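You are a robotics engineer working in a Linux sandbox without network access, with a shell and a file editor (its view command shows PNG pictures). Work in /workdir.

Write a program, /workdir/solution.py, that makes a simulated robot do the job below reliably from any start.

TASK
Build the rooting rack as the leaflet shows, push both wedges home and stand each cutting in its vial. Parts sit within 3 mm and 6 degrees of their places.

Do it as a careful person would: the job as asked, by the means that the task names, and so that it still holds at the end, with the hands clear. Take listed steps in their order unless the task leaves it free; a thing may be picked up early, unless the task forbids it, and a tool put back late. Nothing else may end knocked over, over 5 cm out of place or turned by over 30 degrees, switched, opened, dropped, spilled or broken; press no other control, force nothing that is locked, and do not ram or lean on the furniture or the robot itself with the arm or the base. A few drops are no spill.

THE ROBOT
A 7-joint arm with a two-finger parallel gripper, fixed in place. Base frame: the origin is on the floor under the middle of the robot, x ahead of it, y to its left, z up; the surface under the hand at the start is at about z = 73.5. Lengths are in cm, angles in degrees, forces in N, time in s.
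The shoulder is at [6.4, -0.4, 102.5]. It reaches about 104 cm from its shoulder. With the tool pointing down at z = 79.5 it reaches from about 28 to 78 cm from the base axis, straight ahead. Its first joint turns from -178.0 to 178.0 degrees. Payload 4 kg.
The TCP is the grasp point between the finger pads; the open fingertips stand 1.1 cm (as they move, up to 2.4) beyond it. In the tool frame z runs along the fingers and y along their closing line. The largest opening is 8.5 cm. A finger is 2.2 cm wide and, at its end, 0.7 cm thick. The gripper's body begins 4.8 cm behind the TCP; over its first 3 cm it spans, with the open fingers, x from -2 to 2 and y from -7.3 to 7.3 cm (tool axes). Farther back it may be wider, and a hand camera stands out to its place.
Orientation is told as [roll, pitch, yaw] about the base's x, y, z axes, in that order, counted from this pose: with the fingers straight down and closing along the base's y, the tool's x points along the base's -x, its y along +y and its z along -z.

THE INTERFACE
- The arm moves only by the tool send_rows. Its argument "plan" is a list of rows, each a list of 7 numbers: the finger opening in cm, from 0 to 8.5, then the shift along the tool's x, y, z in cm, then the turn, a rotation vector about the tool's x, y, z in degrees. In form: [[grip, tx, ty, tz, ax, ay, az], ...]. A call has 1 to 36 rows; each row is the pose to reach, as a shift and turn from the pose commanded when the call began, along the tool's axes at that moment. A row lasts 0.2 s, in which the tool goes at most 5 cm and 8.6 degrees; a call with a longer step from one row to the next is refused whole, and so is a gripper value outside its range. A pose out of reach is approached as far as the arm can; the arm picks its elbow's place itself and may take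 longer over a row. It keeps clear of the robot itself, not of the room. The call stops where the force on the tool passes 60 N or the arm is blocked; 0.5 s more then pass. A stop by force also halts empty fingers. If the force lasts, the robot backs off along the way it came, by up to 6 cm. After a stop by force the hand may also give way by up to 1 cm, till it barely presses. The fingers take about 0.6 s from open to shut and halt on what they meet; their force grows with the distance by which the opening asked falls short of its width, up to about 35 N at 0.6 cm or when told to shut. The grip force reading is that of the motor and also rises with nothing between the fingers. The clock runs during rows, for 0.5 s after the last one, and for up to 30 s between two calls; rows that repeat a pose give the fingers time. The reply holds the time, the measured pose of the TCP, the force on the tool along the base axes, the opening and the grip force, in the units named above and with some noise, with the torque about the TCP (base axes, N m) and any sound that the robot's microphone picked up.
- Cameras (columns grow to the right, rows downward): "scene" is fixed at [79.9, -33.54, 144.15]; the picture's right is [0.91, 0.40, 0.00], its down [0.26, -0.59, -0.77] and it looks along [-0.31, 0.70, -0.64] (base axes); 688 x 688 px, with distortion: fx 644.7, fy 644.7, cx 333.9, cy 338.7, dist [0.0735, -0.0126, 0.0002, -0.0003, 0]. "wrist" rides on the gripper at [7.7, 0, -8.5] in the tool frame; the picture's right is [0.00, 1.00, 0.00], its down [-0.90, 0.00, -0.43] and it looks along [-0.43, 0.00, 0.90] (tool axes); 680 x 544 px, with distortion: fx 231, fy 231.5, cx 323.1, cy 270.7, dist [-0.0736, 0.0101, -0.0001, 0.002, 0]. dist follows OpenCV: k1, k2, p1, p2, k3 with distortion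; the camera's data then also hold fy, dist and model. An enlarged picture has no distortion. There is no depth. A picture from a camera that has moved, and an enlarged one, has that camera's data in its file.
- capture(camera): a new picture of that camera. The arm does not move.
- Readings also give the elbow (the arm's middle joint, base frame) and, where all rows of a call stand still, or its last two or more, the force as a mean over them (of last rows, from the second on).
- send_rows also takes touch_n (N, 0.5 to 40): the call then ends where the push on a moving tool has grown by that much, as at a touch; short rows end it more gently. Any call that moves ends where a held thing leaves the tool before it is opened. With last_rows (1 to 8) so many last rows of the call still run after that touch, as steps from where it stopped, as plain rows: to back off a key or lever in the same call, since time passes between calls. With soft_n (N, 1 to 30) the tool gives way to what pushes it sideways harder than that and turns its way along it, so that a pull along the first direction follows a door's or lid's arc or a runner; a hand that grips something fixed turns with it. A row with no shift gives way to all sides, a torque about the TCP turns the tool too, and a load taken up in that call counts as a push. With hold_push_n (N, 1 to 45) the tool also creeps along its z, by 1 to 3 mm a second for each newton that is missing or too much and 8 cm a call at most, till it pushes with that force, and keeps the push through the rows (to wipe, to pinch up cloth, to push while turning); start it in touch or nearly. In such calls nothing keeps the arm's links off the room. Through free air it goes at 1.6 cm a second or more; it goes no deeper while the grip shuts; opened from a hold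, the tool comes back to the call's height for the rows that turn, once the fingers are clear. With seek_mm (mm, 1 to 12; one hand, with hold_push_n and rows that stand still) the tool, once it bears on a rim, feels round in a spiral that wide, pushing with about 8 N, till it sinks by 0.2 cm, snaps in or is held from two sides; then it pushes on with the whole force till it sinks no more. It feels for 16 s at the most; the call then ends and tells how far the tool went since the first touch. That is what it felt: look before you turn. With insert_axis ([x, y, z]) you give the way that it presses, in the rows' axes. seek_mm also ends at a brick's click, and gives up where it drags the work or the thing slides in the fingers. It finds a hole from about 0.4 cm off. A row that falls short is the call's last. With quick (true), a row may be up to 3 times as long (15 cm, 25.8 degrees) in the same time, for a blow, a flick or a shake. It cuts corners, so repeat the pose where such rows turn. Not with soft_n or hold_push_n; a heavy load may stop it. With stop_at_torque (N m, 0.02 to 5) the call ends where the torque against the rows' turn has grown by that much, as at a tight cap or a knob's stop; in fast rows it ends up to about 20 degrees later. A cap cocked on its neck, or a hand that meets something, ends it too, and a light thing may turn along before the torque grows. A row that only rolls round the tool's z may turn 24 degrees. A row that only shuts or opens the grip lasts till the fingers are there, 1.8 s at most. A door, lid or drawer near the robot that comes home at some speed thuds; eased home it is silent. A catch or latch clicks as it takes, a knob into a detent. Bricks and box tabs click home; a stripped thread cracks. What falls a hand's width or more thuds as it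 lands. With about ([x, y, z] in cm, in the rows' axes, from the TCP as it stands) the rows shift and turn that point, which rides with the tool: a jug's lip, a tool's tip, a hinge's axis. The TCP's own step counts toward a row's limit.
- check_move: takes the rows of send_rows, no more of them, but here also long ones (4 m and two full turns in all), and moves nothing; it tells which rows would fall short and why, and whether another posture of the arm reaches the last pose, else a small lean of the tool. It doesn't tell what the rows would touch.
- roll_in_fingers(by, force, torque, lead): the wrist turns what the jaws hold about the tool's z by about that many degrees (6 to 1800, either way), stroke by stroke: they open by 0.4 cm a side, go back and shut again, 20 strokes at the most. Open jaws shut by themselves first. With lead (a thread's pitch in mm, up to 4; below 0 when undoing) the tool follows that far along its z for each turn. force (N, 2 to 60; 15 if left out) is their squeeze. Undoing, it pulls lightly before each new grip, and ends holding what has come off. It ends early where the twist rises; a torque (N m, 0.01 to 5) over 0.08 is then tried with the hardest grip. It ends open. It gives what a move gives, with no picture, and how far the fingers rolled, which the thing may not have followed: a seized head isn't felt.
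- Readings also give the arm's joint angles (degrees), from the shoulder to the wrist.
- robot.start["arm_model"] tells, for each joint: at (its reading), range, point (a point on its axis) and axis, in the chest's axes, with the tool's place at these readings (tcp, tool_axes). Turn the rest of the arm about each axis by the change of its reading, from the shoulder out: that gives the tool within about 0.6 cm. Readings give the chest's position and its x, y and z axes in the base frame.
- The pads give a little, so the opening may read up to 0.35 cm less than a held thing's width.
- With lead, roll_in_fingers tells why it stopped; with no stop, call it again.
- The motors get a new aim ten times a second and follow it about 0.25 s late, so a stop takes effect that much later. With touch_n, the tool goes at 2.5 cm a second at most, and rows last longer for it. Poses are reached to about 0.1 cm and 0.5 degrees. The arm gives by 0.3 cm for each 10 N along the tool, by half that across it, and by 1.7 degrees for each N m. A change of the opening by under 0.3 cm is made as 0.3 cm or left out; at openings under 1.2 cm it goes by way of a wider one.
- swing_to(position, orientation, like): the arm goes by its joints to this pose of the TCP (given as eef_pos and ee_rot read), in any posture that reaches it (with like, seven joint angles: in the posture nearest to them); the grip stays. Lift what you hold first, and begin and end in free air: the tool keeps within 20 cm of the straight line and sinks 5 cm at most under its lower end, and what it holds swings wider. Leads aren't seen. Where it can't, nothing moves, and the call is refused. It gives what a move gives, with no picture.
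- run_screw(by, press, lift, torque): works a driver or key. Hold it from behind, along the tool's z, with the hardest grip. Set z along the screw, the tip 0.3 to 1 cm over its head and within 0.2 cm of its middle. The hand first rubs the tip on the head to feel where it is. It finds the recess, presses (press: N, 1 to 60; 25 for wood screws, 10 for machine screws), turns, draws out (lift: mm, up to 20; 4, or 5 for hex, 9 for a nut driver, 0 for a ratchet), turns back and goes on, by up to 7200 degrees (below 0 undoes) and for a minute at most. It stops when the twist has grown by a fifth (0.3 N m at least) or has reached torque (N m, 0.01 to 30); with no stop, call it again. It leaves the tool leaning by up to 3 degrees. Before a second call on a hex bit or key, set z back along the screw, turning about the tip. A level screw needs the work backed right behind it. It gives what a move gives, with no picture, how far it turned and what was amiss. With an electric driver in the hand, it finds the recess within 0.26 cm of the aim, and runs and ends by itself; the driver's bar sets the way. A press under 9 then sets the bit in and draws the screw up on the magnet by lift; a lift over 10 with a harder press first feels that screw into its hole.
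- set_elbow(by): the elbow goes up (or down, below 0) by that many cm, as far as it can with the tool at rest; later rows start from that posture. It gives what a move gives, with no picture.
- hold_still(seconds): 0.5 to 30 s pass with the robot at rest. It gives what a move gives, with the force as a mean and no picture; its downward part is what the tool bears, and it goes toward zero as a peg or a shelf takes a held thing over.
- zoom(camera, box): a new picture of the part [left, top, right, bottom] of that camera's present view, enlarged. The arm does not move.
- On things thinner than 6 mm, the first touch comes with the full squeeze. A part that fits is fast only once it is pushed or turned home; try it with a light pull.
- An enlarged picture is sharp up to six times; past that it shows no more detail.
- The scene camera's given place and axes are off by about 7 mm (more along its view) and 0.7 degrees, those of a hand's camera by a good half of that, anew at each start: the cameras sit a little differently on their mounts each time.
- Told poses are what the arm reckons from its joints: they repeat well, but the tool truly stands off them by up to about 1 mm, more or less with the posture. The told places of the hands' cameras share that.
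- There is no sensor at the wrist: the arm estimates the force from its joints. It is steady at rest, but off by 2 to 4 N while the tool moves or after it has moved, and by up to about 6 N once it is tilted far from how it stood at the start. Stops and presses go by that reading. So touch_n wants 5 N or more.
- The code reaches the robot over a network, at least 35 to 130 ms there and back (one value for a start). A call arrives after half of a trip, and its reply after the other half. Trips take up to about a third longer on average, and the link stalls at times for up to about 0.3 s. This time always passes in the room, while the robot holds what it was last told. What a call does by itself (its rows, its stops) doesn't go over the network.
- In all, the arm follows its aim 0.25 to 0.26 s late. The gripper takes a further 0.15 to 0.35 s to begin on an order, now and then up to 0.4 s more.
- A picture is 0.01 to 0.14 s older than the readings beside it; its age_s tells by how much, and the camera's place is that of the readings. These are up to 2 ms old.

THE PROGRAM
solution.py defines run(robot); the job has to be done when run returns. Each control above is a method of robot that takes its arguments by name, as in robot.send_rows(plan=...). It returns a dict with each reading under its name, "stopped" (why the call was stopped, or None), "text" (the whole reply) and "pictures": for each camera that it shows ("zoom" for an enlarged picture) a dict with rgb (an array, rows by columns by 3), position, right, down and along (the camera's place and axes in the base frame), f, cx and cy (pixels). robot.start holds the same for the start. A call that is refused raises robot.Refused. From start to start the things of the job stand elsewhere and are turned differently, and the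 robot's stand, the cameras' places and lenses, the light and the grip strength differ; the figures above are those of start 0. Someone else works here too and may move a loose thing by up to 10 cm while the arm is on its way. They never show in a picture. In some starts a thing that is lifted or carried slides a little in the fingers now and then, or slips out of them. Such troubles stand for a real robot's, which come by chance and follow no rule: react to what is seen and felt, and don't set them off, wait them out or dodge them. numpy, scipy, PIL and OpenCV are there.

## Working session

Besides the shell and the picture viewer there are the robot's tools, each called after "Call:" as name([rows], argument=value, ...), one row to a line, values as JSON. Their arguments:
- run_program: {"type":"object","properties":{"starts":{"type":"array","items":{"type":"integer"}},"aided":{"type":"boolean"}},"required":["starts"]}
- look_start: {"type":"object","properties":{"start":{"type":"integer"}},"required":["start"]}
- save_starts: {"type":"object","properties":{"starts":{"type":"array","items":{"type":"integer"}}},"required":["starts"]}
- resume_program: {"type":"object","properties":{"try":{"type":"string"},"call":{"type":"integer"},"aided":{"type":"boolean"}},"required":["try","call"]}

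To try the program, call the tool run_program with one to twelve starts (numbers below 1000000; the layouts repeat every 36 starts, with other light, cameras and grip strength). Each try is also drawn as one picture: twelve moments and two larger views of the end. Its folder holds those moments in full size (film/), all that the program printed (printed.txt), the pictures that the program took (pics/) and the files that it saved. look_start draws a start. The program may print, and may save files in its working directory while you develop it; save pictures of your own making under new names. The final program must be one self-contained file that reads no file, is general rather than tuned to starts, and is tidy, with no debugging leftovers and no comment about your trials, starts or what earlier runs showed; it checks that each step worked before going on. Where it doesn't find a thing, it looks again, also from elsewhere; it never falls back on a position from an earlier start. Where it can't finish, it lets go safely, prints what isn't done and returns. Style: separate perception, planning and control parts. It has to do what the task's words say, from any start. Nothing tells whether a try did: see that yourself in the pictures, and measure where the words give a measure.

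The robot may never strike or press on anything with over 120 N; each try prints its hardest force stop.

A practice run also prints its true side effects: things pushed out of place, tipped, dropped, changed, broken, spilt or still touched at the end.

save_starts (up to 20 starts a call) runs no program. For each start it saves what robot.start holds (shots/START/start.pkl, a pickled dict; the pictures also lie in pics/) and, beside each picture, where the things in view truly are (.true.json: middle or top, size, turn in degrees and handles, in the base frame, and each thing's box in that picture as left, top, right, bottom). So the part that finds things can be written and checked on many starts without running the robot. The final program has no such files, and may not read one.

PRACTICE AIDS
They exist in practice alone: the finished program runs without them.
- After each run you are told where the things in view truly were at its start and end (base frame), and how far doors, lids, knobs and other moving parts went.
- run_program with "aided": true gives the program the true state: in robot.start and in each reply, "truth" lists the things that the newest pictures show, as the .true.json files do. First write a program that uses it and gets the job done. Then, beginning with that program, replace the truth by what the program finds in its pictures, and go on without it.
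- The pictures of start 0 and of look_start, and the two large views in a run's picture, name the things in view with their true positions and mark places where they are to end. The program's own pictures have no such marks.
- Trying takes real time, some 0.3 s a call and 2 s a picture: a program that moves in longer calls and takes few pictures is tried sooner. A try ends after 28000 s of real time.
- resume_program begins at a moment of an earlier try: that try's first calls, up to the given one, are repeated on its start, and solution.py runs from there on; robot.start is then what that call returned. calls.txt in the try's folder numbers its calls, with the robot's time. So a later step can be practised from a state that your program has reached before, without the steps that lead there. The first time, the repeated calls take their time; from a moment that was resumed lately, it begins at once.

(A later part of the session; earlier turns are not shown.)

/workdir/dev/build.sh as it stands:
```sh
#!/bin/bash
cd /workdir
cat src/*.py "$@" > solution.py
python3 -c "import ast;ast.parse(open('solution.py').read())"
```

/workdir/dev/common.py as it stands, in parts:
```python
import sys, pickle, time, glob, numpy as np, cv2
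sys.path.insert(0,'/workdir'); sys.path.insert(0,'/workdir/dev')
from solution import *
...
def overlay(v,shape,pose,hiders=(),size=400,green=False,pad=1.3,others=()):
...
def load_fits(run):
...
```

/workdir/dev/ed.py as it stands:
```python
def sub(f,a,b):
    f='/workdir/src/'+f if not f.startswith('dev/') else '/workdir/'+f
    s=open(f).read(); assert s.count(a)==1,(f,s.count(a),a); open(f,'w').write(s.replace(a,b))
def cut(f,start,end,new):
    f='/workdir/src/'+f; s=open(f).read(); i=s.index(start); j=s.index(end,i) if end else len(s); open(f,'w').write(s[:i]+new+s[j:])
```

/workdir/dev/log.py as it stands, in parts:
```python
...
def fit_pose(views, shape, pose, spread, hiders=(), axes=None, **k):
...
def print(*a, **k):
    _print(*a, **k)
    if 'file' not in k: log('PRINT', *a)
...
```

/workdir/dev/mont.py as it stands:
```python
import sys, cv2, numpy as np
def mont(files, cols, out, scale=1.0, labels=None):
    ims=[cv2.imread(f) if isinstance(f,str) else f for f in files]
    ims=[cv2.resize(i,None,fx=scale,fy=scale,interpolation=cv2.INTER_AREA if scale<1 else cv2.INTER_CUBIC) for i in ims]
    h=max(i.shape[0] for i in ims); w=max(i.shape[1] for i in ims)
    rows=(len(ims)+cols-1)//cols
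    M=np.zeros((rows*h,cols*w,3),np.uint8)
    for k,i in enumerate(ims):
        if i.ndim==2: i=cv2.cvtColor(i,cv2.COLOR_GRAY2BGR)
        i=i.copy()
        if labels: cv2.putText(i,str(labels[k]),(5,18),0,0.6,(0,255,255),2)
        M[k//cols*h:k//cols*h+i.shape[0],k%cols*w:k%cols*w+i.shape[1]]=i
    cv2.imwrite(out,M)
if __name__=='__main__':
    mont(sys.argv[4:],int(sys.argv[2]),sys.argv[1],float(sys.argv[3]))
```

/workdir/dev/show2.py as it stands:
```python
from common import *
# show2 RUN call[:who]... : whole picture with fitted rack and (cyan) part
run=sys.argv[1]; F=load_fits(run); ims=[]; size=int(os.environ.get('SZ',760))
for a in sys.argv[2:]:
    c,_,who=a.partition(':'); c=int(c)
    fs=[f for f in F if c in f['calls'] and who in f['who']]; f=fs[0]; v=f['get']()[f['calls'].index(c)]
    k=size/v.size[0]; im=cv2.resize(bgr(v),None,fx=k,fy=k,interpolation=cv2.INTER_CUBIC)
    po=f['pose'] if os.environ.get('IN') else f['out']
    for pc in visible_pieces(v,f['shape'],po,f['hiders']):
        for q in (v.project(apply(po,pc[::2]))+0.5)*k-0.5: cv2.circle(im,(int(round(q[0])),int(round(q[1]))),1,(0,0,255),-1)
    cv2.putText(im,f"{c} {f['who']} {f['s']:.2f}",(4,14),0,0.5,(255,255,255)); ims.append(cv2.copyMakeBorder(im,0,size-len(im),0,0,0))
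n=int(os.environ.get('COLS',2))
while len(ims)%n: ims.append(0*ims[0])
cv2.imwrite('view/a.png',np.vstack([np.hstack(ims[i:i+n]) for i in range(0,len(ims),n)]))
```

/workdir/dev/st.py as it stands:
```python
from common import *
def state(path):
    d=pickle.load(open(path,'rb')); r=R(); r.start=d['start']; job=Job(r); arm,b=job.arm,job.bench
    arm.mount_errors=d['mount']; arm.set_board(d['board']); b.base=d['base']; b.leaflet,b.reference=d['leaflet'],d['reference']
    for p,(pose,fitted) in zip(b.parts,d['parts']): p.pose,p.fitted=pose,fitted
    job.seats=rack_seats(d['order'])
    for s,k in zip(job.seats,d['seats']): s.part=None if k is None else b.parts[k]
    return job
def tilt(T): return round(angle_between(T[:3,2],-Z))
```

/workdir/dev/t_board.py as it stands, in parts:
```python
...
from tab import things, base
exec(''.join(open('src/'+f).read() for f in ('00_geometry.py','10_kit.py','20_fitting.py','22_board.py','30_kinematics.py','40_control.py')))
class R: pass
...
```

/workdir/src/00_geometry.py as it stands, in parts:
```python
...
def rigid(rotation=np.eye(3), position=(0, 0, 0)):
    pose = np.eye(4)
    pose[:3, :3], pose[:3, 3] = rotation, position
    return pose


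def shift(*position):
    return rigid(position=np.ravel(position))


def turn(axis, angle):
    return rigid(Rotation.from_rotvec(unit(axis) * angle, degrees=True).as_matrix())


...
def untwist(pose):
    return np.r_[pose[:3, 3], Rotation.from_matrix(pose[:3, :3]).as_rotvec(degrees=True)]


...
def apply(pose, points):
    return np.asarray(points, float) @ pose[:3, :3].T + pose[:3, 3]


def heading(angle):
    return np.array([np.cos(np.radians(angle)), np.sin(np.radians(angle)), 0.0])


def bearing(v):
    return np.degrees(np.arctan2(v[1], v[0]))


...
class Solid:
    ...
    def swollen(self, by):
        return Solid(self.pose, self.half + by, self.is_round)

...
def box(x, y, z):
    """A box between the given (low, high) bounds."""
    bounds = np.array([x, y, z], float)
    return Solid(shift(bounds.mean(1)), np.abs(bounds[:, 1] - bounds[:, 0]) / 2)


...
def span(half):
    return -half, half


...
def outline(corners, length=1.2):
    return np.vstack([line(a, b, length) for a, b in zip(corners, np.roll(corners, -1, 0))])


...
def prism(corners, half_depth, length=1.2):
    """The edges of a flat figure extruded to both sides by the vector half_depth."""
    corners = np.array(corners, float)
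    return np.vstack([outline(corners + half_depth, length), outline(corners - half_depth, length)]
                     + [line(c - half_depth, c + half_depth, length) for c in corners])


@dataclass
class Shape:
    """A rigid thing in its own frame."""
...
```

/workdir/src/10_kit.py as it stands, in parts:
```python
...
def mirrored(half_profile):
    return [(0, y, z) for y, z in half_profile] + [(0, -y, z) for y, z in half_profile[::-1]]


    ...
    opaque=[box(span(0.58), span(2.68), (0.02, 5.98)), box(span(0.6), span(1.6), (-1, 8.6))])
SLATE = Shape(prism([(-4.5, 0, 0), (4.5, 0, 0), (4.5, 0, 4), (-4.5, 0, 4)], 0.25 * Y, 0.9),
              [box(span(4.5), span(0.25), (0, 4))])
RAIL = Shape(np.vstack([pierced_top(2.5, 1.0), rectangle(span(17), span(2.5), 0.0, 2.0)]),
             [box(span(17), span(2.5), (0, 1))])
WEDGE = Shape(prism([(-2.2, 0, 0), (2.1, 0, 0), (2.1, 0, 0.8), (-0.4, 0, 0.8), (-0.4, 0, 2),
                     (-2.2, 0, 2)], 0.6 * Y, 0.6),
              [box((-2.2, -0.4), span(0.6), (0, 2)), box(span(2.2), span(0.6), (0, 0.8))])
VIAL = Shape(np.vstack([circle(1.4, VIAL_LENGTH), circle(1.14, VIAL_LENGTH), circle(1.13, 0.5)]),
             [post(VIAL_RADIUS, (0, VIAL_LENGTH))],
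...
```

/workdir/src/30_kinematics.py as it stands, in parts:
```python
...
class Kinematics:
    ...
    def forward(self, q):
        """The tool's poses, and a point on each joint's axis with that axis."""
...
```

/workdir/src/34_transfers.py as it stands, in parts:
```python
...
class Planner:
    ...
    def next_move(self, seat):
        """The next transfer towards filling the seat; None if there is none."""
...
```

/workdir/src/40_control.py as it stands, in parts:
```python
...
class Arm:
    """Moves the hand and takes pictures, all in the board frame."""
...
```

```bash
cd /workdir; dev/build.sh; IN=1 SZ=640 COLS=3 dev/py dev/show2.py 024_start19 248:in_hand 250:in_hand 253:in_hand 255:in_hand 191:in_hand 193:in_hand
```

```text
(no output)
```

View /workdir/view/a.png

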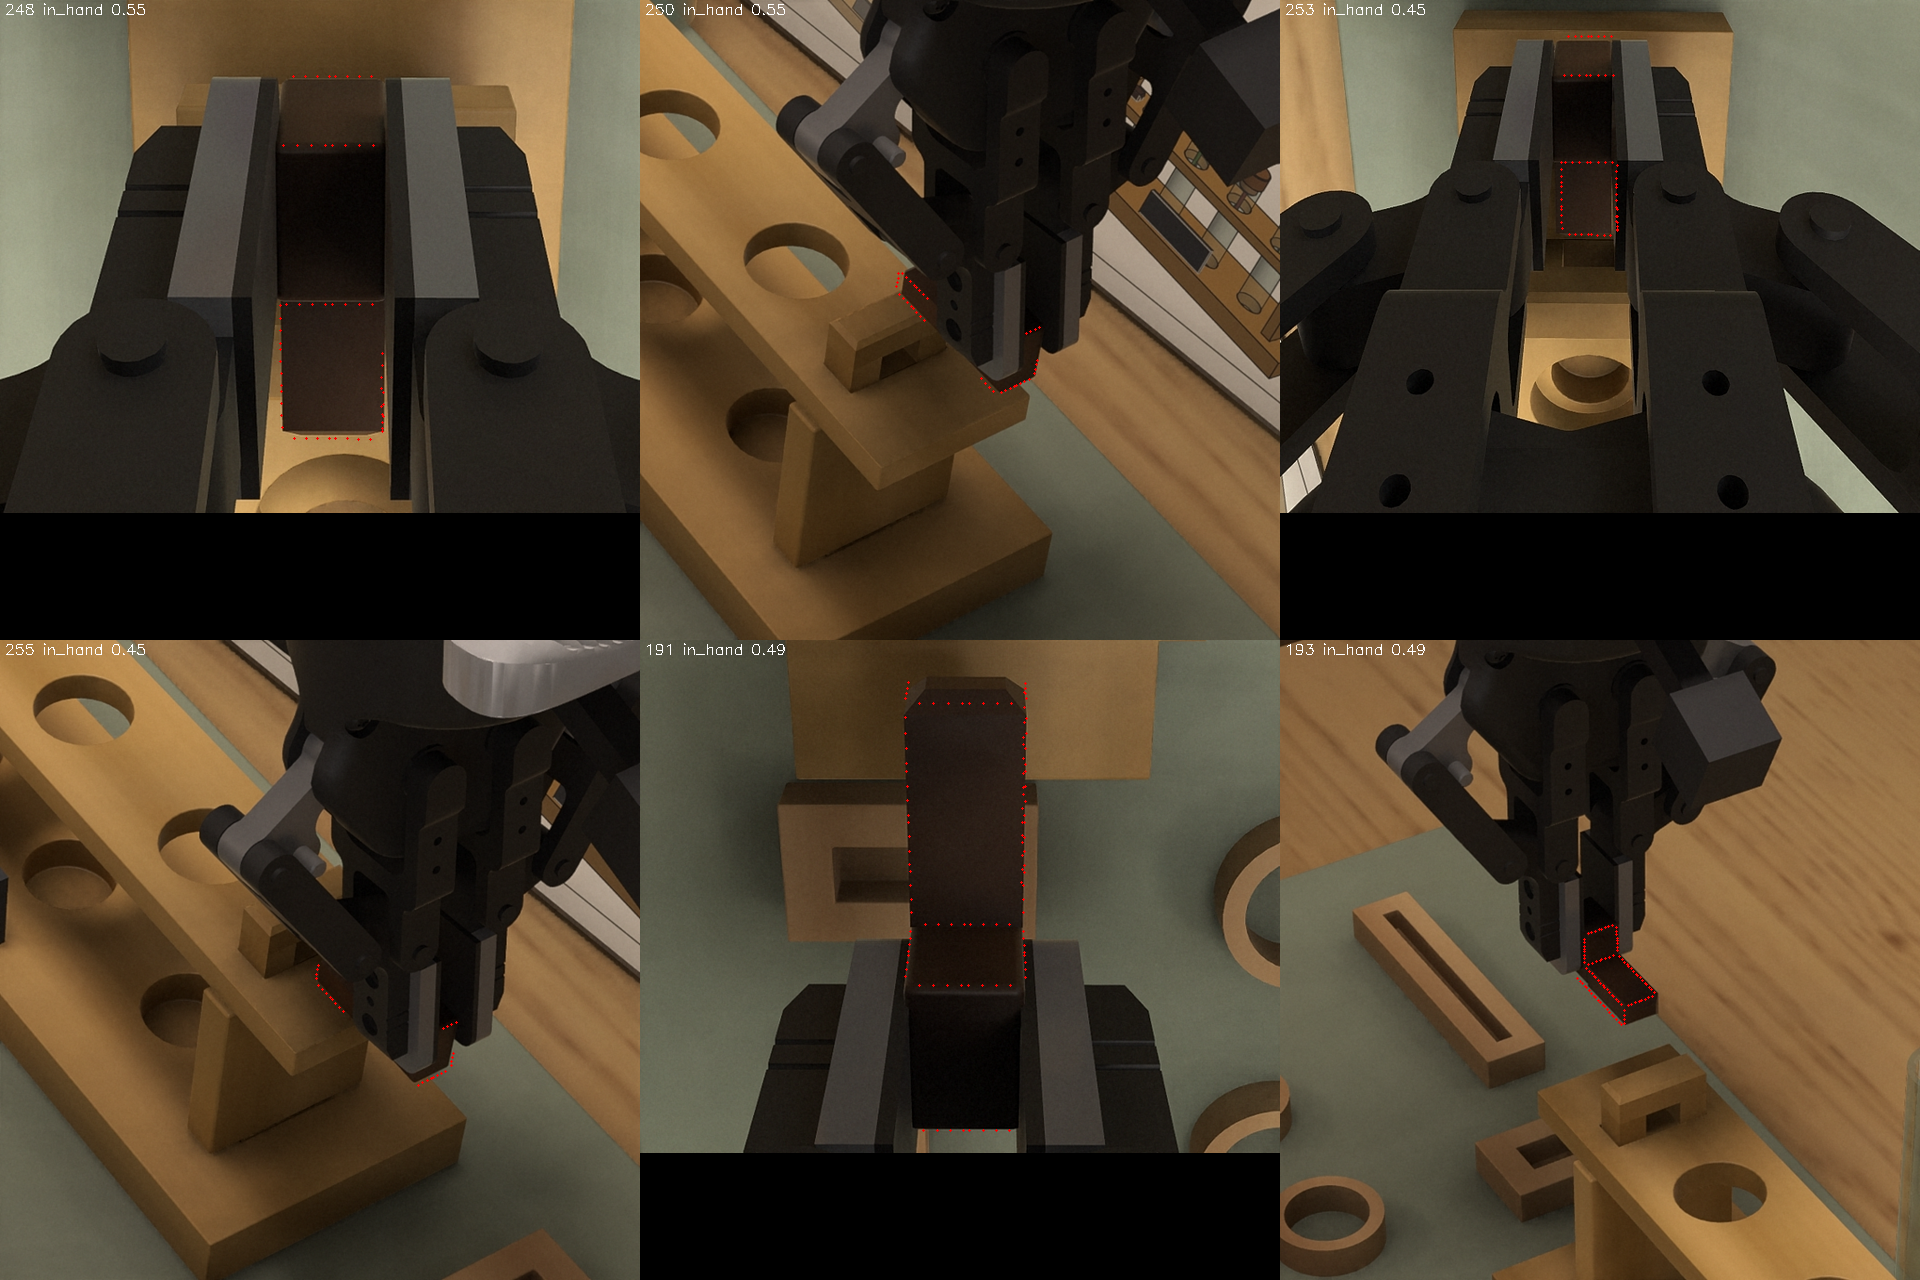

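```bash
cd /workdir; cat > dev/t_w.py <<'EOF'
from common import *
ims=[]
for run in ['024_start19','024_start1','024_start6','023_start1','023_start6','023_start19']:
    F=load_fits(run); seen=set()
    for f in F:
        if f['name']=='WEDGE' and f['who']=='confirm' and f['calls'][0] not in seen and f['s']>0.5:
            seen.add(f['calls'][0]); v=f['get']()[1]
            v.rgb=np.clip(v.rgb,0,255)**0.6*255**0.4*1.15
            im=overlay(v,Shape(WEDGE.edges[:1],WEDGE.solids),f['out'],size=480,pad=1.1); ims.append(im)
print(len(ims)); ims=ims[:12]
while len(ims)%4: ims.append(0*ims[0])
cv2.imwrite('view/a.png',np.vstack([np.hstack(ims[i:i+4]) for i in range(0,len(ims),4)]))
EOF
dev/py dev/t_w.py
```

```text
51
```

View /workdir/view/a.png

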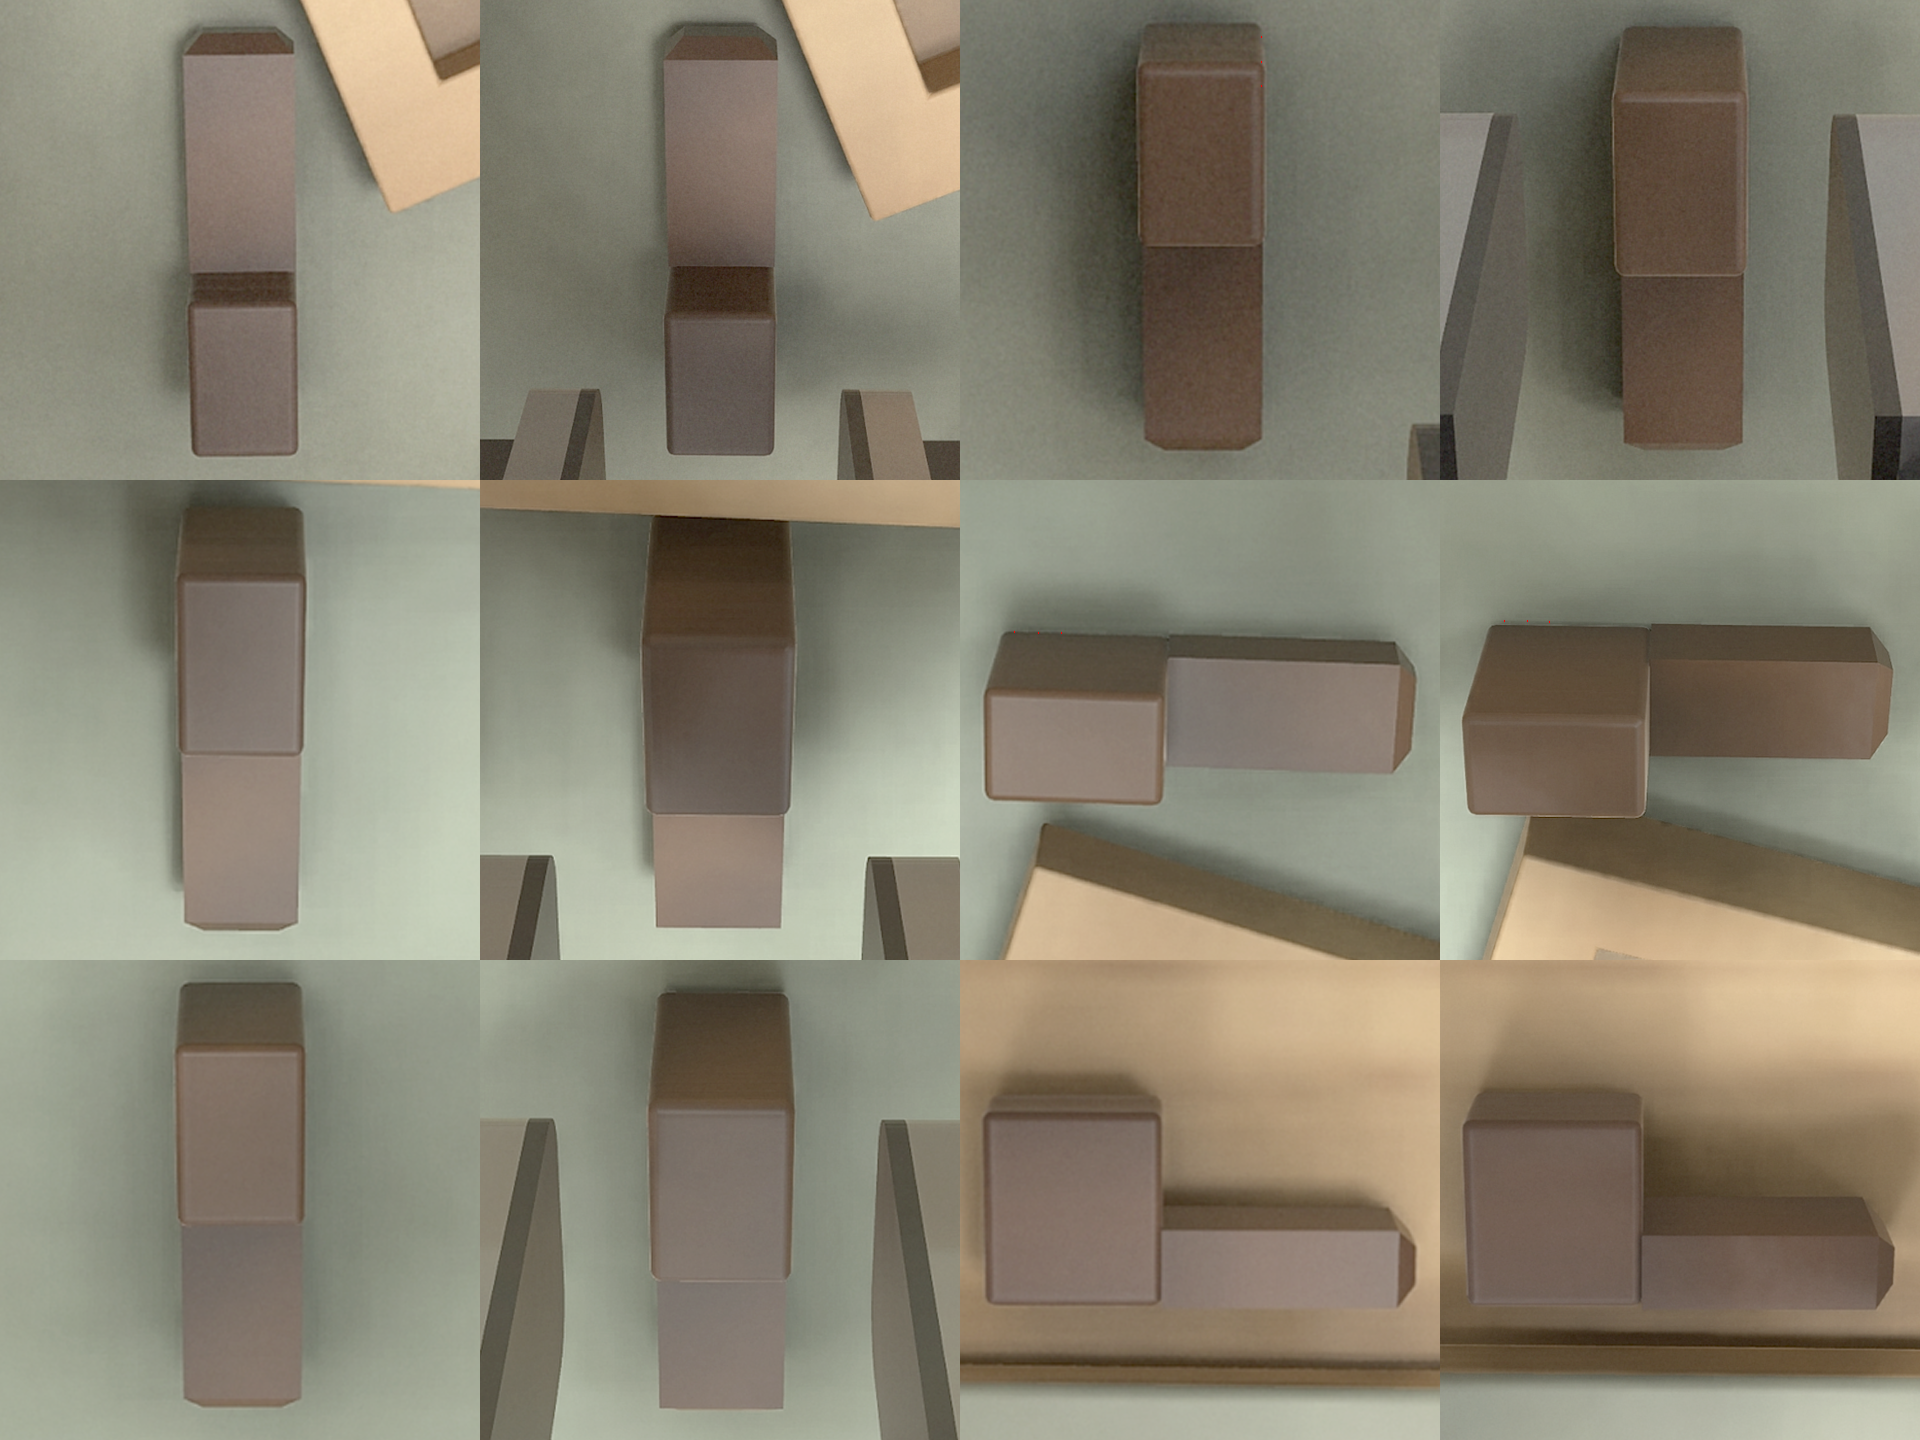

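```bash
cd /workdir; cat > /tmp/e.py <<'EOF'
import sys; sys.path.insert(0,'/workdir/dev')
from ed import *
cut('10_kit.py','WEDGE = Shape(','VIAL = Shape(','''WEDGE_HEAD = box((-2.2, -0.4), span(0.6), (0, 2))
WEDGE = Shape(
    np.vstack([block((-2.18, -0.42), 0.58, (0.02, 1.98)), block((-0.4, 2.0), 0.6, (0, 0.8)),
               outline(np.array(mirrored([(0.4, 0.2), (0.4, 0.6)])) + 2.2 * X, 0.6)]),
    [WEDGE_HEAD, box(span(2.2), span(0.6), (0, 0.8))],
    opaque=[WEDGE_HEAD.swollen(-0.02), box((-0.5, 2.0), span(0.6), (0, 0.8)),
            box((1.9, 2.2), span(0.4), (0.2, 0.6))])
''')
sub('00_geometry.py','''@dataclass
class Shape:''','''def block(x, half_y, z, length=0.6):
    """The edges of a box."""
    corners = (x[0], 0, z[0]), (x[1], 0, z[0]), (x[1], 0, z[1]), (x[0], 0, z[1])
    return prism(corners, half_y * Y, length)


@dataclass
class Shape:''')
sub('10_kit.py','''SLATE = Shape(prism([(-4.5, 0, 0), (4.5, 0, 0), (4.5, 0, 4), (-4.5, 0, 4)], 0.25 * Y, 0.9),
              [box(span(4.5), span(0.25), (0, 4))])''','''SLATE = Shape(block(span(4.5), 0.25, (0, 4), 0.9), [box(span(4.5), span(0.25), (0, 4))])''')
EOF
python3 /tmp/e.py; dev/build.sh; cat > dev/t_w2.py <<'EOF'
from common import *
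for run in ['024_start19','024_start1']:
    F=load_fits(run); seen=set()
    for f in F:
        if f['name']=='WEDGE' and f['calls'][0]<300:
            A=f['pose'] if f['axes'] is None else f['axes']
            out,s=fit_pose(f['get'](),WEDGE,f['pose'],f['spread'],f['hiders'],f['axes'],**f['k'])
            d=lambda o: untwist(inv(A)@o@inv(f['pose'])@A)
            pitch=lambda o: np.degrees(np.arcsin(o[2,0]))
            print(run[4:],f['who'][:8],f['calls'][0],f"old s{f['s']:.2f}",f['out'][:3,3],f"{pitch(f['out']):.1f} new s{s:.2f}",out[:3,3],f"{pitch(out):.1f}")
EOF
dev/py dev/t_w2.py
```

```text
start19 review 28 old s0.87 [-25.91  -1.03   0.  ] 0.0 new s0.86 [-25.9  -1.    0. ] 0.0
start19 review 104 old snan [-25.81  -0.96   0.  ] 0.0 new snan [-25.81  -0.96   0.  ] 0.0
start19 review 139 old s0.89 [  4.25 -10.81   0.  ] 0.0 new s0.85 [  4.26 -10.82   0.  ] 0.0
start19 confirm 180 old s0.67 [-25.91  -1.01   0.  ] 0.0 new s0.70 [-25.91  -1.02   0.  ] 0.0
start19 confirm 180 old s0.66 [-25.91  -1.01   0.  ] 0.0 new s0.69 [-25.91  -1.02   0.  ] 0.0
start19 confirm 183 old s0.57 [-25.89  -1.04   0.  ] 0.0 new s0.63 [-25.89  -1.04   0.  ] 0.0
start19 confirm 183 old s0.57 [-25.89  -1.04   0.  ] 0.0 new s0.63 [-25.89  -1.04   0.  ] 0.0
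start19 in_hand 190 old s0.49 [-16.58  -0.05  12.59] 0.3 new s0.48 [-16.59  -0.05  12.56] 0.2
start19 in_hand 190 old s0.58 [-16.47  -0.05  12.65] 0.9 new s0.57 [-16.48  -0.06  12.69] -1.3
start19 in_hand 195 old s0.52 [-17.42   0.04   9.09] -0.1 new s0.55 [-17.4    0.05   9.09] -0.1
start19 in_hand 195 old s0.58 [-17.44   0.05   9.05] -0.7 new s0.61 [-17.43   0.05   9.04] -0.7
start19 in_hand 201 old s0.54 [-15.76  -0.01   9.11] -0.2 new s0.54 [-15.75  -0.01   9.11] -0.2
start19 in_hand 201 old s0.57 [-15.74  -0.02   9.14] -0.3 new s0.57 [-15.76  -0.01   9.13] -0.9
start19 in_hand 206 old s0.55 [-17.5   -0.04   9.06] -0.1 new s0.57 [-17.53  -0.05   9.06] -0.1
start19 in_hand 206 old s0.56 [-17.64  -0.05   9.08] -0.2 new s0.59 [-17.53  -0.05   9.07] 0.3
start19 in_hand 212 old s0.46 [-15.89  -0.07   9.12] -0.1 new s0.49 [-15.89  -0.06   9.12] -0.1
start19 in_hand 212 old s0.49 [-15.87  -0.07   9.16] 1.1 new s0.53 [-15.87  -0.06   9.17] 0.8
start19 check_se 218 old s0.36 [-15.87  -0.05   8.96] -0.0 new s0.34 [-15.87  -0.06   8.97] -0.0
start19 check_se 218 old s0.63 [-16.35  -0.05   9.03] 1.0 new s0.62 [-16.32  -0.06   9.09] 0.6
start19 check_se 230 old s0.42 [-14.06  -0.02   8.99] 0.1 new s0.51 [-14.06  -0.01   9.  ] 0.0
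start19 check_se 230 old s0.51 [-14.04   0.     9.01] 0.6 new s0.54 [-14.06  -0.     9.03] 0.0
start19 confirm 237 old s0.63 [  4.26 -10.85   0.  ] 0.0 new s0.59 [  4.26 -10.86   0.  ] 0.0
start19 confirm 237 old s0.64 [  4.26 -10.85   0.  ] 0.0 new s0.58 [  4.26 -10.87   0.  ] 0.0
start19 confirm 240 old s0.67 [  4.26 -10.89   0.  ] 0.0 new s0.66 [  4.24 -10.89   0.  ] 0.0
start19 confirm 240 old s0.67 [  4.26 -10.89   0.  ] 0.0 new s0.65 [  4.24 -10.89   0.  ] 0.0
start19 in_hand 247 old s0.55 [16.55  0.13 12.46] -0.2 new s0.61 [16.53  0.13 12.47] -0.0
start19 in_hand 247 old s0.67 [16.64  0.13 12.58] -1.0 new s0.74 [16.61  0.13 12.58] -0.2
start19 in_hand 252 old s0.45 [17.27  0.16  9.14] 0.3 new s0.46 [17.3   0.16  9.13] 0.2
start19 in_hand 252 old s0.53 [17.22  0.16  9.12] 2.4 new s0.59 [17.25  0.16  9.19] 2.7
start19 in_hand 258 old s0.40 [15.94  0.16  9.12] -0.5 new s0.35 [15.9   0.15  9.14] -0.4
start19 in_hand 258 old s0.46 [15.91  0.17  9.24] -1.5 new s0.43 [15.86  0.16  9.07] 1.0
start19 check_se 264 old s0.27 [15.73  0.16  8.96] -0.0 new s0.33 [15.73  0.16  8.96] -0.0
start19 check_se 264 old s0.48 [16.43  0.18  8.87] 1.5 new s0.55 [16.47  0.18  8.96] 1.5
start19 check_se 276 old s0.36 [13.92  0.11  9.  ] 0.0 new s0.48 [13.92  0.1   9.  ] -0.0
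start19 check_se 276 old s0.41 [13.89  0.08  8.98] 0.7 new s0.48 [13.91  0.09  8.99] -0.1
start1 review 28 old s0.88 [-35.09  -1.58   0.  ] 0.0 new s0.86 [-35.09  -1.59   0.  ] 0.0
start1 review 62 old s0.68 [26.27  3.05  0.  ] 0.0 new s0.65 [26.28  3.05  0.  ] 0.0
start1 review 97 old snan [-35.08  -1.59   0.  ] 0.0 new s0.85 [-35.02  -1.68   0.  ] 0.0
start1 confirm 175 old s0.72 [-35.09  -1.53   0.  ] 0.0 new s0.71 [-35.08  -1.54   0.  ] 0.0
start1 confirm 175 old s0.72 [-35.09  -1.53   0.  ] 0.0 new s0.72 [-35.08  -1.54   0.  ] 0.0
start1 confirm 178 old s0.68 [-35.07  -1.49   0.  ] 0.0 new s0.73 [-35.07  -1.55   0.  ] 0.0
start1 confirm 178 old s0.68 [-35.07  -1.49   0.  ] 0.0 new s0.73 [-35.07  -1.55   0.  ] 0.0
start1 in_hand 186 old s0.48 [-16.55  -0.01  12.48] -0.1 new s0.60 [-16.54  -0.01  12.52] 0.0
start1 in_hand 186 old s0.59 [-16.5   -0.    12.44] -0.5 new s0.61 [-16.54  -0.01  12.53] 0.2
start1 in_hand 191 old s0.55 [-17.38   0.02   9.1 ] -0.1 new s0.57 [-17.4    0.01   9.13] -0.2
start1 in_hand 191 old s0.55 [-17.38   0.02   9.11] -0.0 new s0.62 [-17.42   0.01   9.18] 0.4
start1 in_hand 197 old s0.55 [-15.7    0.     8.93] 0.0 new s0.57 [-15.7   -0.01   8.94] 0.0
start1 in_hand 197 old s0.55 [-15.71   0.     8.91] -0.4 new s0.63 [-15.77  -0.01   8.98] -0.6
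start1 check_se 203 old s0.56 [-15.79  -0.     8.97] -0.0 new s0.71 [-15.78  -0.01   8.98] -0.0
start1 check_se 203 old s0.67 [-15.72  -0.     8.99] 0.3 new s0.76 [-15.77  -0.     9.  ] -0.1
start1 check_se 215 old s0.51 [-13.99  -0.01   9.  ] -0.0 new s0.61 [-14.01   0.01   8.99] 0.0
start1 check_se 215 old s0.53 [-13.98  -0.02   8.98] 0.4 new s0.61 [-14.01   0.     8.99] 0.1
start1 confirm 222 old s0.73 [26.19  3.07  0.  ] 0.0 new s0.80 [26.2   3.07  0.  ] 0.0
start1 confirm 222 old s0.73 [26.19  3.07  0.  ] 0.0 new s0.79 [26.2   3.07  0.  ] 0.0
start1 confirm 225 old s0.70 [26.2   3.04  0.  ] 0.0 new s0.70 [26.19  3.06  0.  ] 0.0
start1 confirm 225 old s0.69 [26.2   3.04  0.  ] 0.0 new s0.70 [26.19  3.06  0.  ] 0.0
start1 in_hand 232 old s0.62 [ 14.22 -18.47  12.52] 0.0 new s0.68 [ 14.22 -18.48  12.51] -0.0
start1 in_hand 232 old s0.64 [ 14.23 -18.47  12.53] -0.0 new s0.69 [ 14.22 -18.48  12.52] -0.0
start1 confirm 243 old s0.72 [ 14.34 -18.45   0.  ] 0.0 new s0.67 [ 14.33 -18.43   0.  ] 0.0
start1 confirm 243 old s0.72 [ 14.34 -18.45   0.  ] 0.0 new s0.67 [ 14.33 -18.43   0.  ] 0.0
start1 confirm 246 old s0.64 [ 14.28 -18.42   0.  ] 0.0 new s0.65 [ 14.32 -18.49   0.  ] 0.0
start1 confirm 246 old s0.66 [ 14.28 -18.42  -0.  ] 0.0 new s0.65 [ 14.32 -18.49   0.  ] 0.0
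start1 in_hand 253 old s0.49 [16.49 -0.06 12.49] 0.2 new s0.57 [16.52 -0.06 12.49] 0.1
start1 in_hand 253 old s0.53 [16.62 -0.06 12.5 ] -0.9 new s0.59 [16.53 -0.06 12.5 ] -0.3
start1 in_hand 258 old s0.47 [17.43 -0.    9.16] -0.2 new s0.53 [17.45  0.01  9.14] -0.3
start1 in_hand 258 old s0.50 [17.5   0.01  9.15] -2.1 new s0.56 [17.45  0.03  9.12] -0.4
start1 in_hand 264 old s0.33 [15.84 -0.08  9.09] -0.2 new s0.36 [15.86 -0.08  9.07] -0.3
start1 in_hand 264 old s0.46 [15.98 -0.08  9.08] -0.3 new s0.39 [15.89 -0.1   9.12] 0.6
start1 in_hand 269 old s0.44 [17.12  0.13  9.01] 0.4 new s0.38 [17.09  0.12  9.02] 0.5
start1 in_hand 269 old s0.47 [17.06  0.13  9.  ] 1.3 new s0.39 [17.18  0.13  9.01] -1.2
start1 in_hand 275 old s0.49 [16.82  0.17  8.96] -0.5 new s0.46 [16.79  0.17  8.97] -0.4
start1 in_hand 275 old s0.58 [16.85  0.17  8.98] -0.2 new s0.54 [16.79  0.17  8.99] 0.8
start1 in_hand 280 old s0.50 [18.09  0.22  8.96] 0.2 new s0.46 [18.05  0.23  8.97] 0.3
start1 in_hand 280 old s0.53 [18.09  0.23  8.94] 1.2 new s0.54 [17.99  0.24  8.93] 1.6
start1 in_hand 286 old s0.42 [16.07  0.17  9.06] -0.0 new s0.43 [16.09  0.14  9.06] -0.0
start1 in_hand 286 old s0.46 [16.04  0.17  9.07] 0.9 new s0.46 [16.14  0.13  9.12] 0.1
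start1 in_hand 291 old s0.33 [17.26  0.2   8.98] 0.1 new s0.39 [17.27  0.21  8.97] 0.1
start1 in_hand 291 old s0.40 [17.24  0.19  9.  ] 0.9 new s0.43 [17.37  0.21  8.96] -1.2
start1 in_hand 297 old s0.48 [16.85  0.14  9.02] -0.4 new s0.50 [16.84  0.13  9.02] -0.4
start1 in_hand 297 old s0.51 [16.8   0.13  9.03] 0.2 new s0.50 [16.83  0.13  9.02] -0.3
```

```bash
cd /workdir; grep -n "STEP\|PLAN\|PRINT" runs/024_start6/log.txt | cut -c1-220 | sed -n 12,34p; grep -n "body" runs/024_start6/log.txt | head -5 | cut -c1-250; grep -c body runs/*/log.txt; ls runs/024_start6/film
```

```text
243:#172 STEP top rail real 222
244:#172 STEP left wedge real 222
245:#172 PLAN left wedge ('wedge', array([-35.71,   9.94,  -0.3 ]), '>', array([-39.19, -19.87,   0.6 ]), False, np.float64(4.4), 10, 10, np.float64(3.8))
268:#194 STEP left wedge real 269
269:#194 PLAN left wedge ('wedge', array([-39.19, -19.87,   0.6 ]), '>', array([-40.  , -19.36,   2.2 ]), False, np.float64(2.0), 40, 50, np.float64(6.8))
295:#218 STEP left wedge real 323
296:#218 PLAN left wedge ('wedge', array([-40.  , -19.36,   2.2 ]), '>', array([-15.8 ,   0.  ,   8.96]), True, np.float64(1.2), 80, 10, np.float64(11.3))
314:#227 PRINT left wedge: the wedge is not where it was
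316:#228 STEP left wedge real 333
347:#247 PLAN left wedge ('wedge', array([-39.96, -19.33,   2.28]), '>', array([-15.8 ,   0.  ,   8.96]), True, np.float64(1.2), 70, 20, np.float64(8.2))
1627:#675 PRINT left wedge: the arm was stopped in row 1: the arm was blocked (arm near the robot's body); the commanded pose is now the measured one
1629:#676 STEP left wedge real 732
1630:#676 PLAN left wedge ('wedge', array([-39.96, -19.33,   2.28]), '>', array([-15.8 ,   0.  ,   8.96]), True, np.float64(1.2), 70, 20, np.float64(8.2))
3031:#1144 PRINT left wedge: the arm was stopped in row 1: the arm was blocked (arm near the robot's body); the commanded pose is now the measured one
3033:#1145 STEP left wedge real 1149
3034:#1145 PLAN left wedge ('wedge', array([-39.96, -19.33,   2.28]), '>', array([-15.8 ,   0.  ,   8.96]), True, np.float64(1.2), 70, 20, np.float64(8.2))
3706:#1370 PRINT left wedge: the arm was stopped in row 1: the arm was blocked (arm near the robot's body); the commanded pose is now the measured one
3708:#1371 STEP left wedge real 1361
3709:#1371 PLAN left wedge ('wedge', array([-39.96, -19.33,   2.28]), '>', array([-15.8 ,   0.  ,   8.96]), True, np.float64(1.2), 70, 20, np.float64(8.2))
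4429:#1612 PRINT left wedge: the arm was stopped in row 1: the arm was blocked (arm near the robot's body); the commanded pose is now the measured one
4431:#1613 STEP left wedge real 1594
4432:#1613 PLAN left wedge ('wedge', array([-39.96, -19.33,   2.28]), '>', array([-15.8 ,   0.  ,   8.96]), True, np.float64(1.2), 70, 20, np.float64(8.2))
5080:#1830 PRINT left wedge: the arm was stopped in row 1: the arm was blocked (arm near the robot's body); the commanded pose is now the measured one
1626:#675   send_ n5  t1088 [-39.55 -22.51  17.32] F [0.9 1.5 6.1] g 2.4 0.0 stopped in row 1: the arm was blocked (arm near the robot's body); the
1627:#675 PRINT left wedge: the arm was stopped in row 1: the arm was blocked (arm near the robot's body); the commanded pose is now the measured one
3030:#1144   send_ n5  t1866 [-39.59 -22.42  17.35] F [2.4 1.8 5.9] g 2.4 0.0 stopped in row 1: the arm was blocked (arm near the robot's body); the
3031:#1144 PRINT left wedge: the arm was stopped in row 1: the arm was blocked (arm near the robot's body); the commanded pose is now the measured one
3705:#1370   send_ n5  t2240 [-39.58 -22.52  17.29] F [4.1 1.  4.9] g 2.4 0.1 stopped in row 1: the arm was blocked (arm near the robot's body); the
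runs/011_start19/log.txt:0
runs/012_start19/log.txt:0
runs/013_start19/log.txt:0
runs/014_start19/log.txt:0
runs/015_start19/log.txt:0
runs/016_start19/log.txt:0
runs/017_start19/log.txt:0
runs/018_start19/log.txt:0
runs/019_start19/log.txt:0
runs/020_start19/log.txt:0
runs/021_start19/log.txt:0
runs/022_start19/log.txt:0
runs/023_start1/log.txt:0
runs/023_start19/log.txt:0
runs/023_start6/log.txt:0
runs/024_start1/log.txt:0
runs/024_start19/log.txt:0
runs/024_start6/log.txt:26
00_0s.png
01_115s.png
02_335s.png
03_642s.png
04_1202s.png
05_1817s.png
06_2474s.png
07_3040s.png
08_4139s.png
09_5084s.png
10_6572s.png
11_7213s.png
```

```bash
cd /workdir; sed -n 296,362p runs/024_start6/log.txt | cut -c1-190 | grep -v " fit \|share\|found"| head -50; cat > dev/t_b.py <<'EOF'
from st import *
job=state('runs/024_start6/state218.pkl'); K=job.arm.kinematics
print('shoulder',K.shoulder,'base',apply(inv(job.arm.board),[0,0,74.4]), job.arm.robot.start['arm_model'])
m=job.planner.next_move(job.seats[4]); 
for q in (m.pick,m.place):
    T,P,A=K.forward(q[None]); print(q, '\n', apply(job.arm.board,P[0]), apply(job.arm.board,T[0,:3,3]))
EOF
dev/py dev/t_b.py
```

```text
#218 PLAN left wedge ('wedge', array([-40.  , -19.36,   2.2 ]), '>', array([-15.8 ,   0.  ,   8.96]), True, np.float64(1.2), 80, 10, np.float64(11.3))
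#219   send_ n1  t312 [-35.52 -20.3   14.85] F [ 0.4  3.2 -0.5] g 2.4 0.1 
#220   send_ n5  t314 [-36.59 -11.46  23.32] F [0.5 1.2 1.8] g 2.4 0.1 
#221   swing n0  t316 [-37.1  -12.95  19.79] F [1.8 0.2 1.8] g 2.4 0.1 
#222   send_ n6  t319 [-36.98 -14.35  21.46] F [1.1 1.6 1. ] g 2.4 0.1 
#223   send_ n10  t321 [-36.48 -17.24  16.44] F [0.9 0.9 5.5] g 2.4 0.1 
#224   send_ n7  t324 [-37.49 -19.29  16.77] F [4.  0.8 4.9] g 2.4 0.0 
#225   send_ n10  t327 [-39.76 -22.08  20.38] F [4.2 2.  6.6] g 2.4 0.1 
#227 PRINT left wedge: the wedge is not where it was
#228   send_ n1  t328 [-39.73 -21.95  20.94] F [ 2.5 -0.1  6.2] g 2.4 0.1 
#228 STEP left wedge real 333
#229   send_ n1  t330 [-39.77 -21.99  20.96] F [2.9 1.3 5.5] g 8.52 0.0 
#230   swing n0  t335 [17.82 -8.96 23.02] F [ 1.4 -0.7 -1.8] g 8.52 0.0 
#232   swing n0  t338 [-10.24  -8.98  23.98] F [0.6 0.8 1. ] g 8.52 0.1 
#234   swing n0  t341 [-41.23  -6.98  22.94] F [-1.1 -0.8 -0.3] g 8.52 0.1 
#236   swing n0  t346 [-32.22  -5.95  22.96] F [-1.6  1.9  1.4] g 8.52 0.0 
#238   swing n0  t349 [-2.18 -5.98 23.01] F [-0.5 -0.5  1.4] g 8.52 0.0 
#240   swing n0  t352 [28.85 -5.95 21.01] F [ 1.2 -0.4  0.1] g 8.52 0.1 
#242   swing n0  t357 [35.8  -6.94 21.01] F [1.7 0.7 0.3] g 8.52 0.0 
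#244   send_ n11  t360 [ 5.83 -8.98 24.03] F [ 1.8 -0.1  0.8] g 8.52 0.1 
#246   swing n0  t363 [-24.25  -6.95  22.96] F [-1.6  1.3 -1. ] g 8.52 0.0 
#247 PLAN left wedge ('wedge', array([-39.96, -19.33,   2.28]), '>', array([-15.8 ,   0.  ,   8.96]), True, np.float64(1.2), 70, 20, np.float64(8.2))
#248   send_ n1  t373 [-24.21  -6.95  22.96] F [-1.6  1.4 -1. ] g 2.4 0.0 
#249   swing n0  t376 [-22.29 -15.36  16.76] F [ 0.1 -1.1  2. ] g 2.4 0.1 
#250   swing n0  t377 [-21.19 -16.95  15.84] F [-0.8  0.9  1.8] g 2.4 0.2 
#251   send_ n8  t379 [-21.4  -17.22  16.07] F [-0.4  0.3  2.5] g 2.4 0.0 
#252   send_ n8  t382 [-23.63 -16.76  16.97] F [ 0.1 -0.2  3.5] g 2.4 0.0 
#253   send_ n6  t383 [-27.69 -16.83  18.29] F [1.7 0.6 3.6] g 2.4 0.1 
shoulder [ -2.78 -48.9   28.16] base [ -6.48 -53.14   0.07] {'at': [-135.58, -38.51, -83.2, 83.83, -38.76, 98.99, -132.9], 'range': [[-175.0, 175.0], [-126.0, 126.0], [-175.0, 175.0], [2.0, 145.0], [-175.0, 175.0], [-117.0, 117.0], [-175.0, 175.0]], 'point': [[6.0, 0.0, -12.84], [5.62, 0.38, 0.0], [14.53, 10.01, 16.46], [24.3, 19.47, 32.53], [38.73, 4.7, 35.42], [45.87, -2.95, 37.08], [45.9, -2.95, 20.34]], 'axis': [[0.0, 0.0, 1.0], [0.6999, -0.7142, 0.0], [-0.4447, -0.4358, -0.7825], [0.6378, 0.4592, -0.6183], [-0.6729, 0.7228, -0.1574], [0.7319, 0.6814, -0.0001], [-0.0008, 0.001, 1.0]], 'slides': [False, False, False, False, False, False, False], 'tcp': [45.91, -2.96, 6.13], 'tool_axes': [[-1.0, -0.001, -0.0008], [-0.001, 1.0, -0.001], [0.0008, -0.001, -1.0]]}
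[140.84  74.61   0.   110.11  85.03  79.56  -4.79] 
 [[  5.99   0.01  89.65]
 [  6.33   0.43 102.49]
 [ -9.    13.74 108.08]
 [-25.13  26.05 113.66]
 [-24.21  24.48  92.89]
 [-23.51  23.92  82.33]
 [-11.84  35.57  79.43]] [-1.96 45.47 76.96]
[ 53.89  36.34   0.    92.26 -12.85  50.56  89.25] 
 [[  5.99   0.01  89.65]
 [  6.43  -0.3  102.49]
 [ 14.29   9.39 119.44]
 [ 21.13  19.85 136.38]
 [ 30.21  33.38 123.38]
 [ 35.08  40.07 116.77]
 [ 33.01  42.14 100.29]] [31.26 43.89 86.29]
```

View /workdir/runs/024_start6/film/03_642s.png

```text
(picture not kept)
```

```bash
cd /workdir; cat > exp/probe.py <<'EOF'

def run(robot):
    arm = Arm(robot); K = arm.kinematics; T0 = arm.aim
    out = open('probe.txt', 'w')
    def ask(poses):
        plan = [[8.5, *map(float, untwist(inv(T0) @ p))] for p in poses]
        try: return robot.check_move(plan=plan)['text']
        except robot.Refused as e: return 'REFUSED ' + str(e)
    b0 = bearing(T0[:3, 3])
    print(T0[:3, 3], arm.joints, file=out)
    for b in (-150, -120, -90, -45, 0, 45, 90, 120, 150):
        for z in (80, 95):
            way = [shift(55 * heading(a) + z * Z) @ rigid(turn(Z, a - b0)[:3, :3] @ T0[:3, :3]) for a in np.linspace(b0, b, 5)]
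            way += [shift(-d * heading(b)) @ way[-1] for d in range(3, 45, 3)]
            print(b, z, ask(way)[:700], file=out)
EOF
dev/build.sh exp/probe.py
```

```text
(no output)
```

Call:
run_program(starts=[0])

```text
start 0: the program ran to its end; ended at 1 s after 18 calls; force stops 0; side effects: none; picture: runs/025_start0/film.png
truly, at the start (base frame, cm): side cheek middle [37.9, 60.6, 79.6], turned -45.0 degrees; locking wedge middle [26.0, 53.2, 75.4], turned -36.0 degrees; side cheek middle [69.8, 28.7, 79.6], turned -45.0 degrees; locking wedge middle [34.3, 49.9, 75.4], turned -43.0 degrees; top rail middle [40.4, 31.2, 76.1], turned -45.0 degrees; rooting vial middle [28.7, 66.8, 79.9], turned -136.0 degrees; tradescantia cutting middle [75.2, 24.7, 75.8], turned -2.0 degrees; rooting vial middle [36.1, 83.1, 74.9], turned 136.0 degrees; pothos cutting middle [45.0, 38.3, 75.8], turned 13.0 degrees; rooting vial middle [21.6, 69.7, 79.9], turned -154.0 degrees; coleus cutting middle [64.0, 1.5, 75.8], turned 114.0 degrees; rooting vial middle [18.3, 51.0, 79.9], turned -27.0 degrees; philodendron cutting middle [73.7, 8.9, 75.8], turned -62.0 degrees; slate sign middle [30.9, 69.0, 76.8], turned -45.0 degrees; work board middle [47.7, 38.5, 76.6], turned -45.0 degrees; rooting rack base middle [52.8, 43.6, 75.4], turned -45.0 degrees
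truly, at the end (base frame, cm): side cheek middle [37.9, 60.6, 79.6], turned -45.0 degrees; locking wedge middle [26.0, 53.2, 75.4], turned -36.0 degrees; side cheek middle [69.8, 28.7, 79.6], turned -45.0 degrees; locking wedge middle [34.3, 49.9, 75.4], turned -43.0 degrees; top rail middle [40.4, 31.2, 76.1], turned -45.0 degrees; rooting vial middle [28.7, 66.8, 79.9], turned -136.0 degrees; tradescantia cutting middle [75.2, 24.7, 75.8], turned -2.0 degrees; rooting vial middle [36.1, 83.1, 74.9], turned 136.0 degrees; pothos cutting middle [45.0, 38.3, 75.8], turned 13.0 degrees; rooting vial middle [21.6, 69.7, 79.9], turned -154.0 degrees; coleus cutting middle [64.0, 1.5, 75.8], turned 114.0 degrees; rooting vial middle [18.3, 51.0, 79.9], turned -27.0 degrees; philodendron cutting middle [73.7, 8.9, 75.8], turned -62.0 degrees; slate sign middle [30.9, 69.0, 76.8], turned -45.0 degrees; work board middle [47.7, 38.5, 76.6], turned -45.0 degrees; rooting rack base middle [52.8, 43.6, 75.4], turned -45.0 degrees
```

```bash
cd /workdir; cut -c1-520 runs/025_start0/probe.txt
```

```text
[ 34.36  30.49 108.84] [ 44.6  14.4  -3.1  81.9   0.7  83.7 132.4]
-150 80 would fall short: row 5, 18, 19 (row 5: joint 7 at its end (1 is at the shoulder); short by 34.5 cm and 241.0 degrees; no clear posture reaches the last pose from here; it does with the tool turned by [15.0, -3.0, 0.0] degrees about the base axes)
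-150 95 would fall short: row 5 (row 5: joint 6, 7 at its end (1 is at the shoulder); short by 34.8 cm and 243.0 degrees; another posture of the arm reaches the last pose)
-120 80 would fall short: row 18, 19 (row 18: joint 4 at its end (1 is at the shoulder); short by 2.9 cm and 0.0 degrees; no clear posture reaches the last pose from here; it does with the tool turned by [13.0, -7.0, 0.0] degrees about the base axes)
-120 95 every row is in reach
-90 80 would fall short: row 17, 18, 19 (row 17: joint 4 at its end (1 is at the shoulder); short by 2.9 cm and 0.0 degrees; no clear posture reaches the last pose from here; it does with the tool turned by [11.0, -10.0, 0.0] degrees about the base axes)
-90 95 every row is in reach
-45 80 would fall short: row 15, 16, 17, 18, 19 (row 15: joint 4 at its end (1 is at the shoulder); short by 1.5 cm and 0.0 degrees; no clear posture reaches the last pose from here; it does with the tool turned by [20.0, 22.0, 0.0] degrees about the base axes)
-45 95 would fall short: row 18, 19 (row 18: the arm would meet the robot's body; short by 0.8 cm and 0.0 degrees; no clear posture reaches the last pose from here; it does with the tool turned by [20.0, 22.0, 0.0] degrees about the base axes)
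0 80 would fall short: row 14, 15, 16, 17, 18, 19 (row 14: joint 4 at its end (1 is at the shoulder); short by 0.8 cm and 0.0 degrees; no clear posture reaches the last pose from here)
0 95 would fall short: row 18, 19 (row 18: the arm would meet the robot's body; short by 1.3 cm and 0.0 degrees; no clear posture reaches the last pose from here)
45 80 would fall short: row 15, 16, 17, 18, 19 (row 15: joint 4 at its end (1 is at the shoulder); short by 1.5 cm and 0.0 degrees; no clear posture reaches the last pose from here)
45 95 would fall short: row 19 (row 19: the arm would meet the robot's body; short by 2.1 cm and 0.0 degrees; no clear posture reaches the last pose from here)
90 80 would fall short: row 15, 16, 17, 18, 19 (row 15: the arm would meet the robot's body; short by 3.0 cm and 0.0 degrees; no clear posture reaches the last pose from here)
90 95 would fall short: row 15, 16, 17, 18, 19 (row 15: the arm would meet the robot's body; short by 3.0 cm and 0.0 degrees; no clear posture reaches the last pose from here)
120 80 would fall short: row 15, 16, 17, 18, 19 (row 15: the arm would meet the robot's body; short by 1.5 cm and 0.0 degrees; no clear posture reaches the last pose from here; it does with the tool turned by [17.0, -25.0, 0.0] degrees about the base axes)
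120 95 would fall short: row 15, 16, 17, 18, 19 (row 15: the arm would meet the robot's body; short by 1.6 cm and 0.0 degrees; no clear posture reaches the last pose from here; it does with the tool turned by [29.0, -6.0, 0.0] degrees about the base axes)
150 80 would fall short: row 5, 6, 7, 8, 9, 10, 11, 12, 13, 18, 19 (row 5: the arm would meet the robot's body; short by 15.0 cm and 16.0 degrees; no clear posture reaches the last pose from here; it does with the tool turned by [5.0, -14.0, 0.0] degrees about the base axes)
150 95 would fall short: row 5, 6, 7, 8, 9, 10, 15, 17, 18, 19 (row 5: the arm would meet the robot's body; short by 17.2 cm and 19.0 degrees; another posture of the arm reaches the last pose)
```

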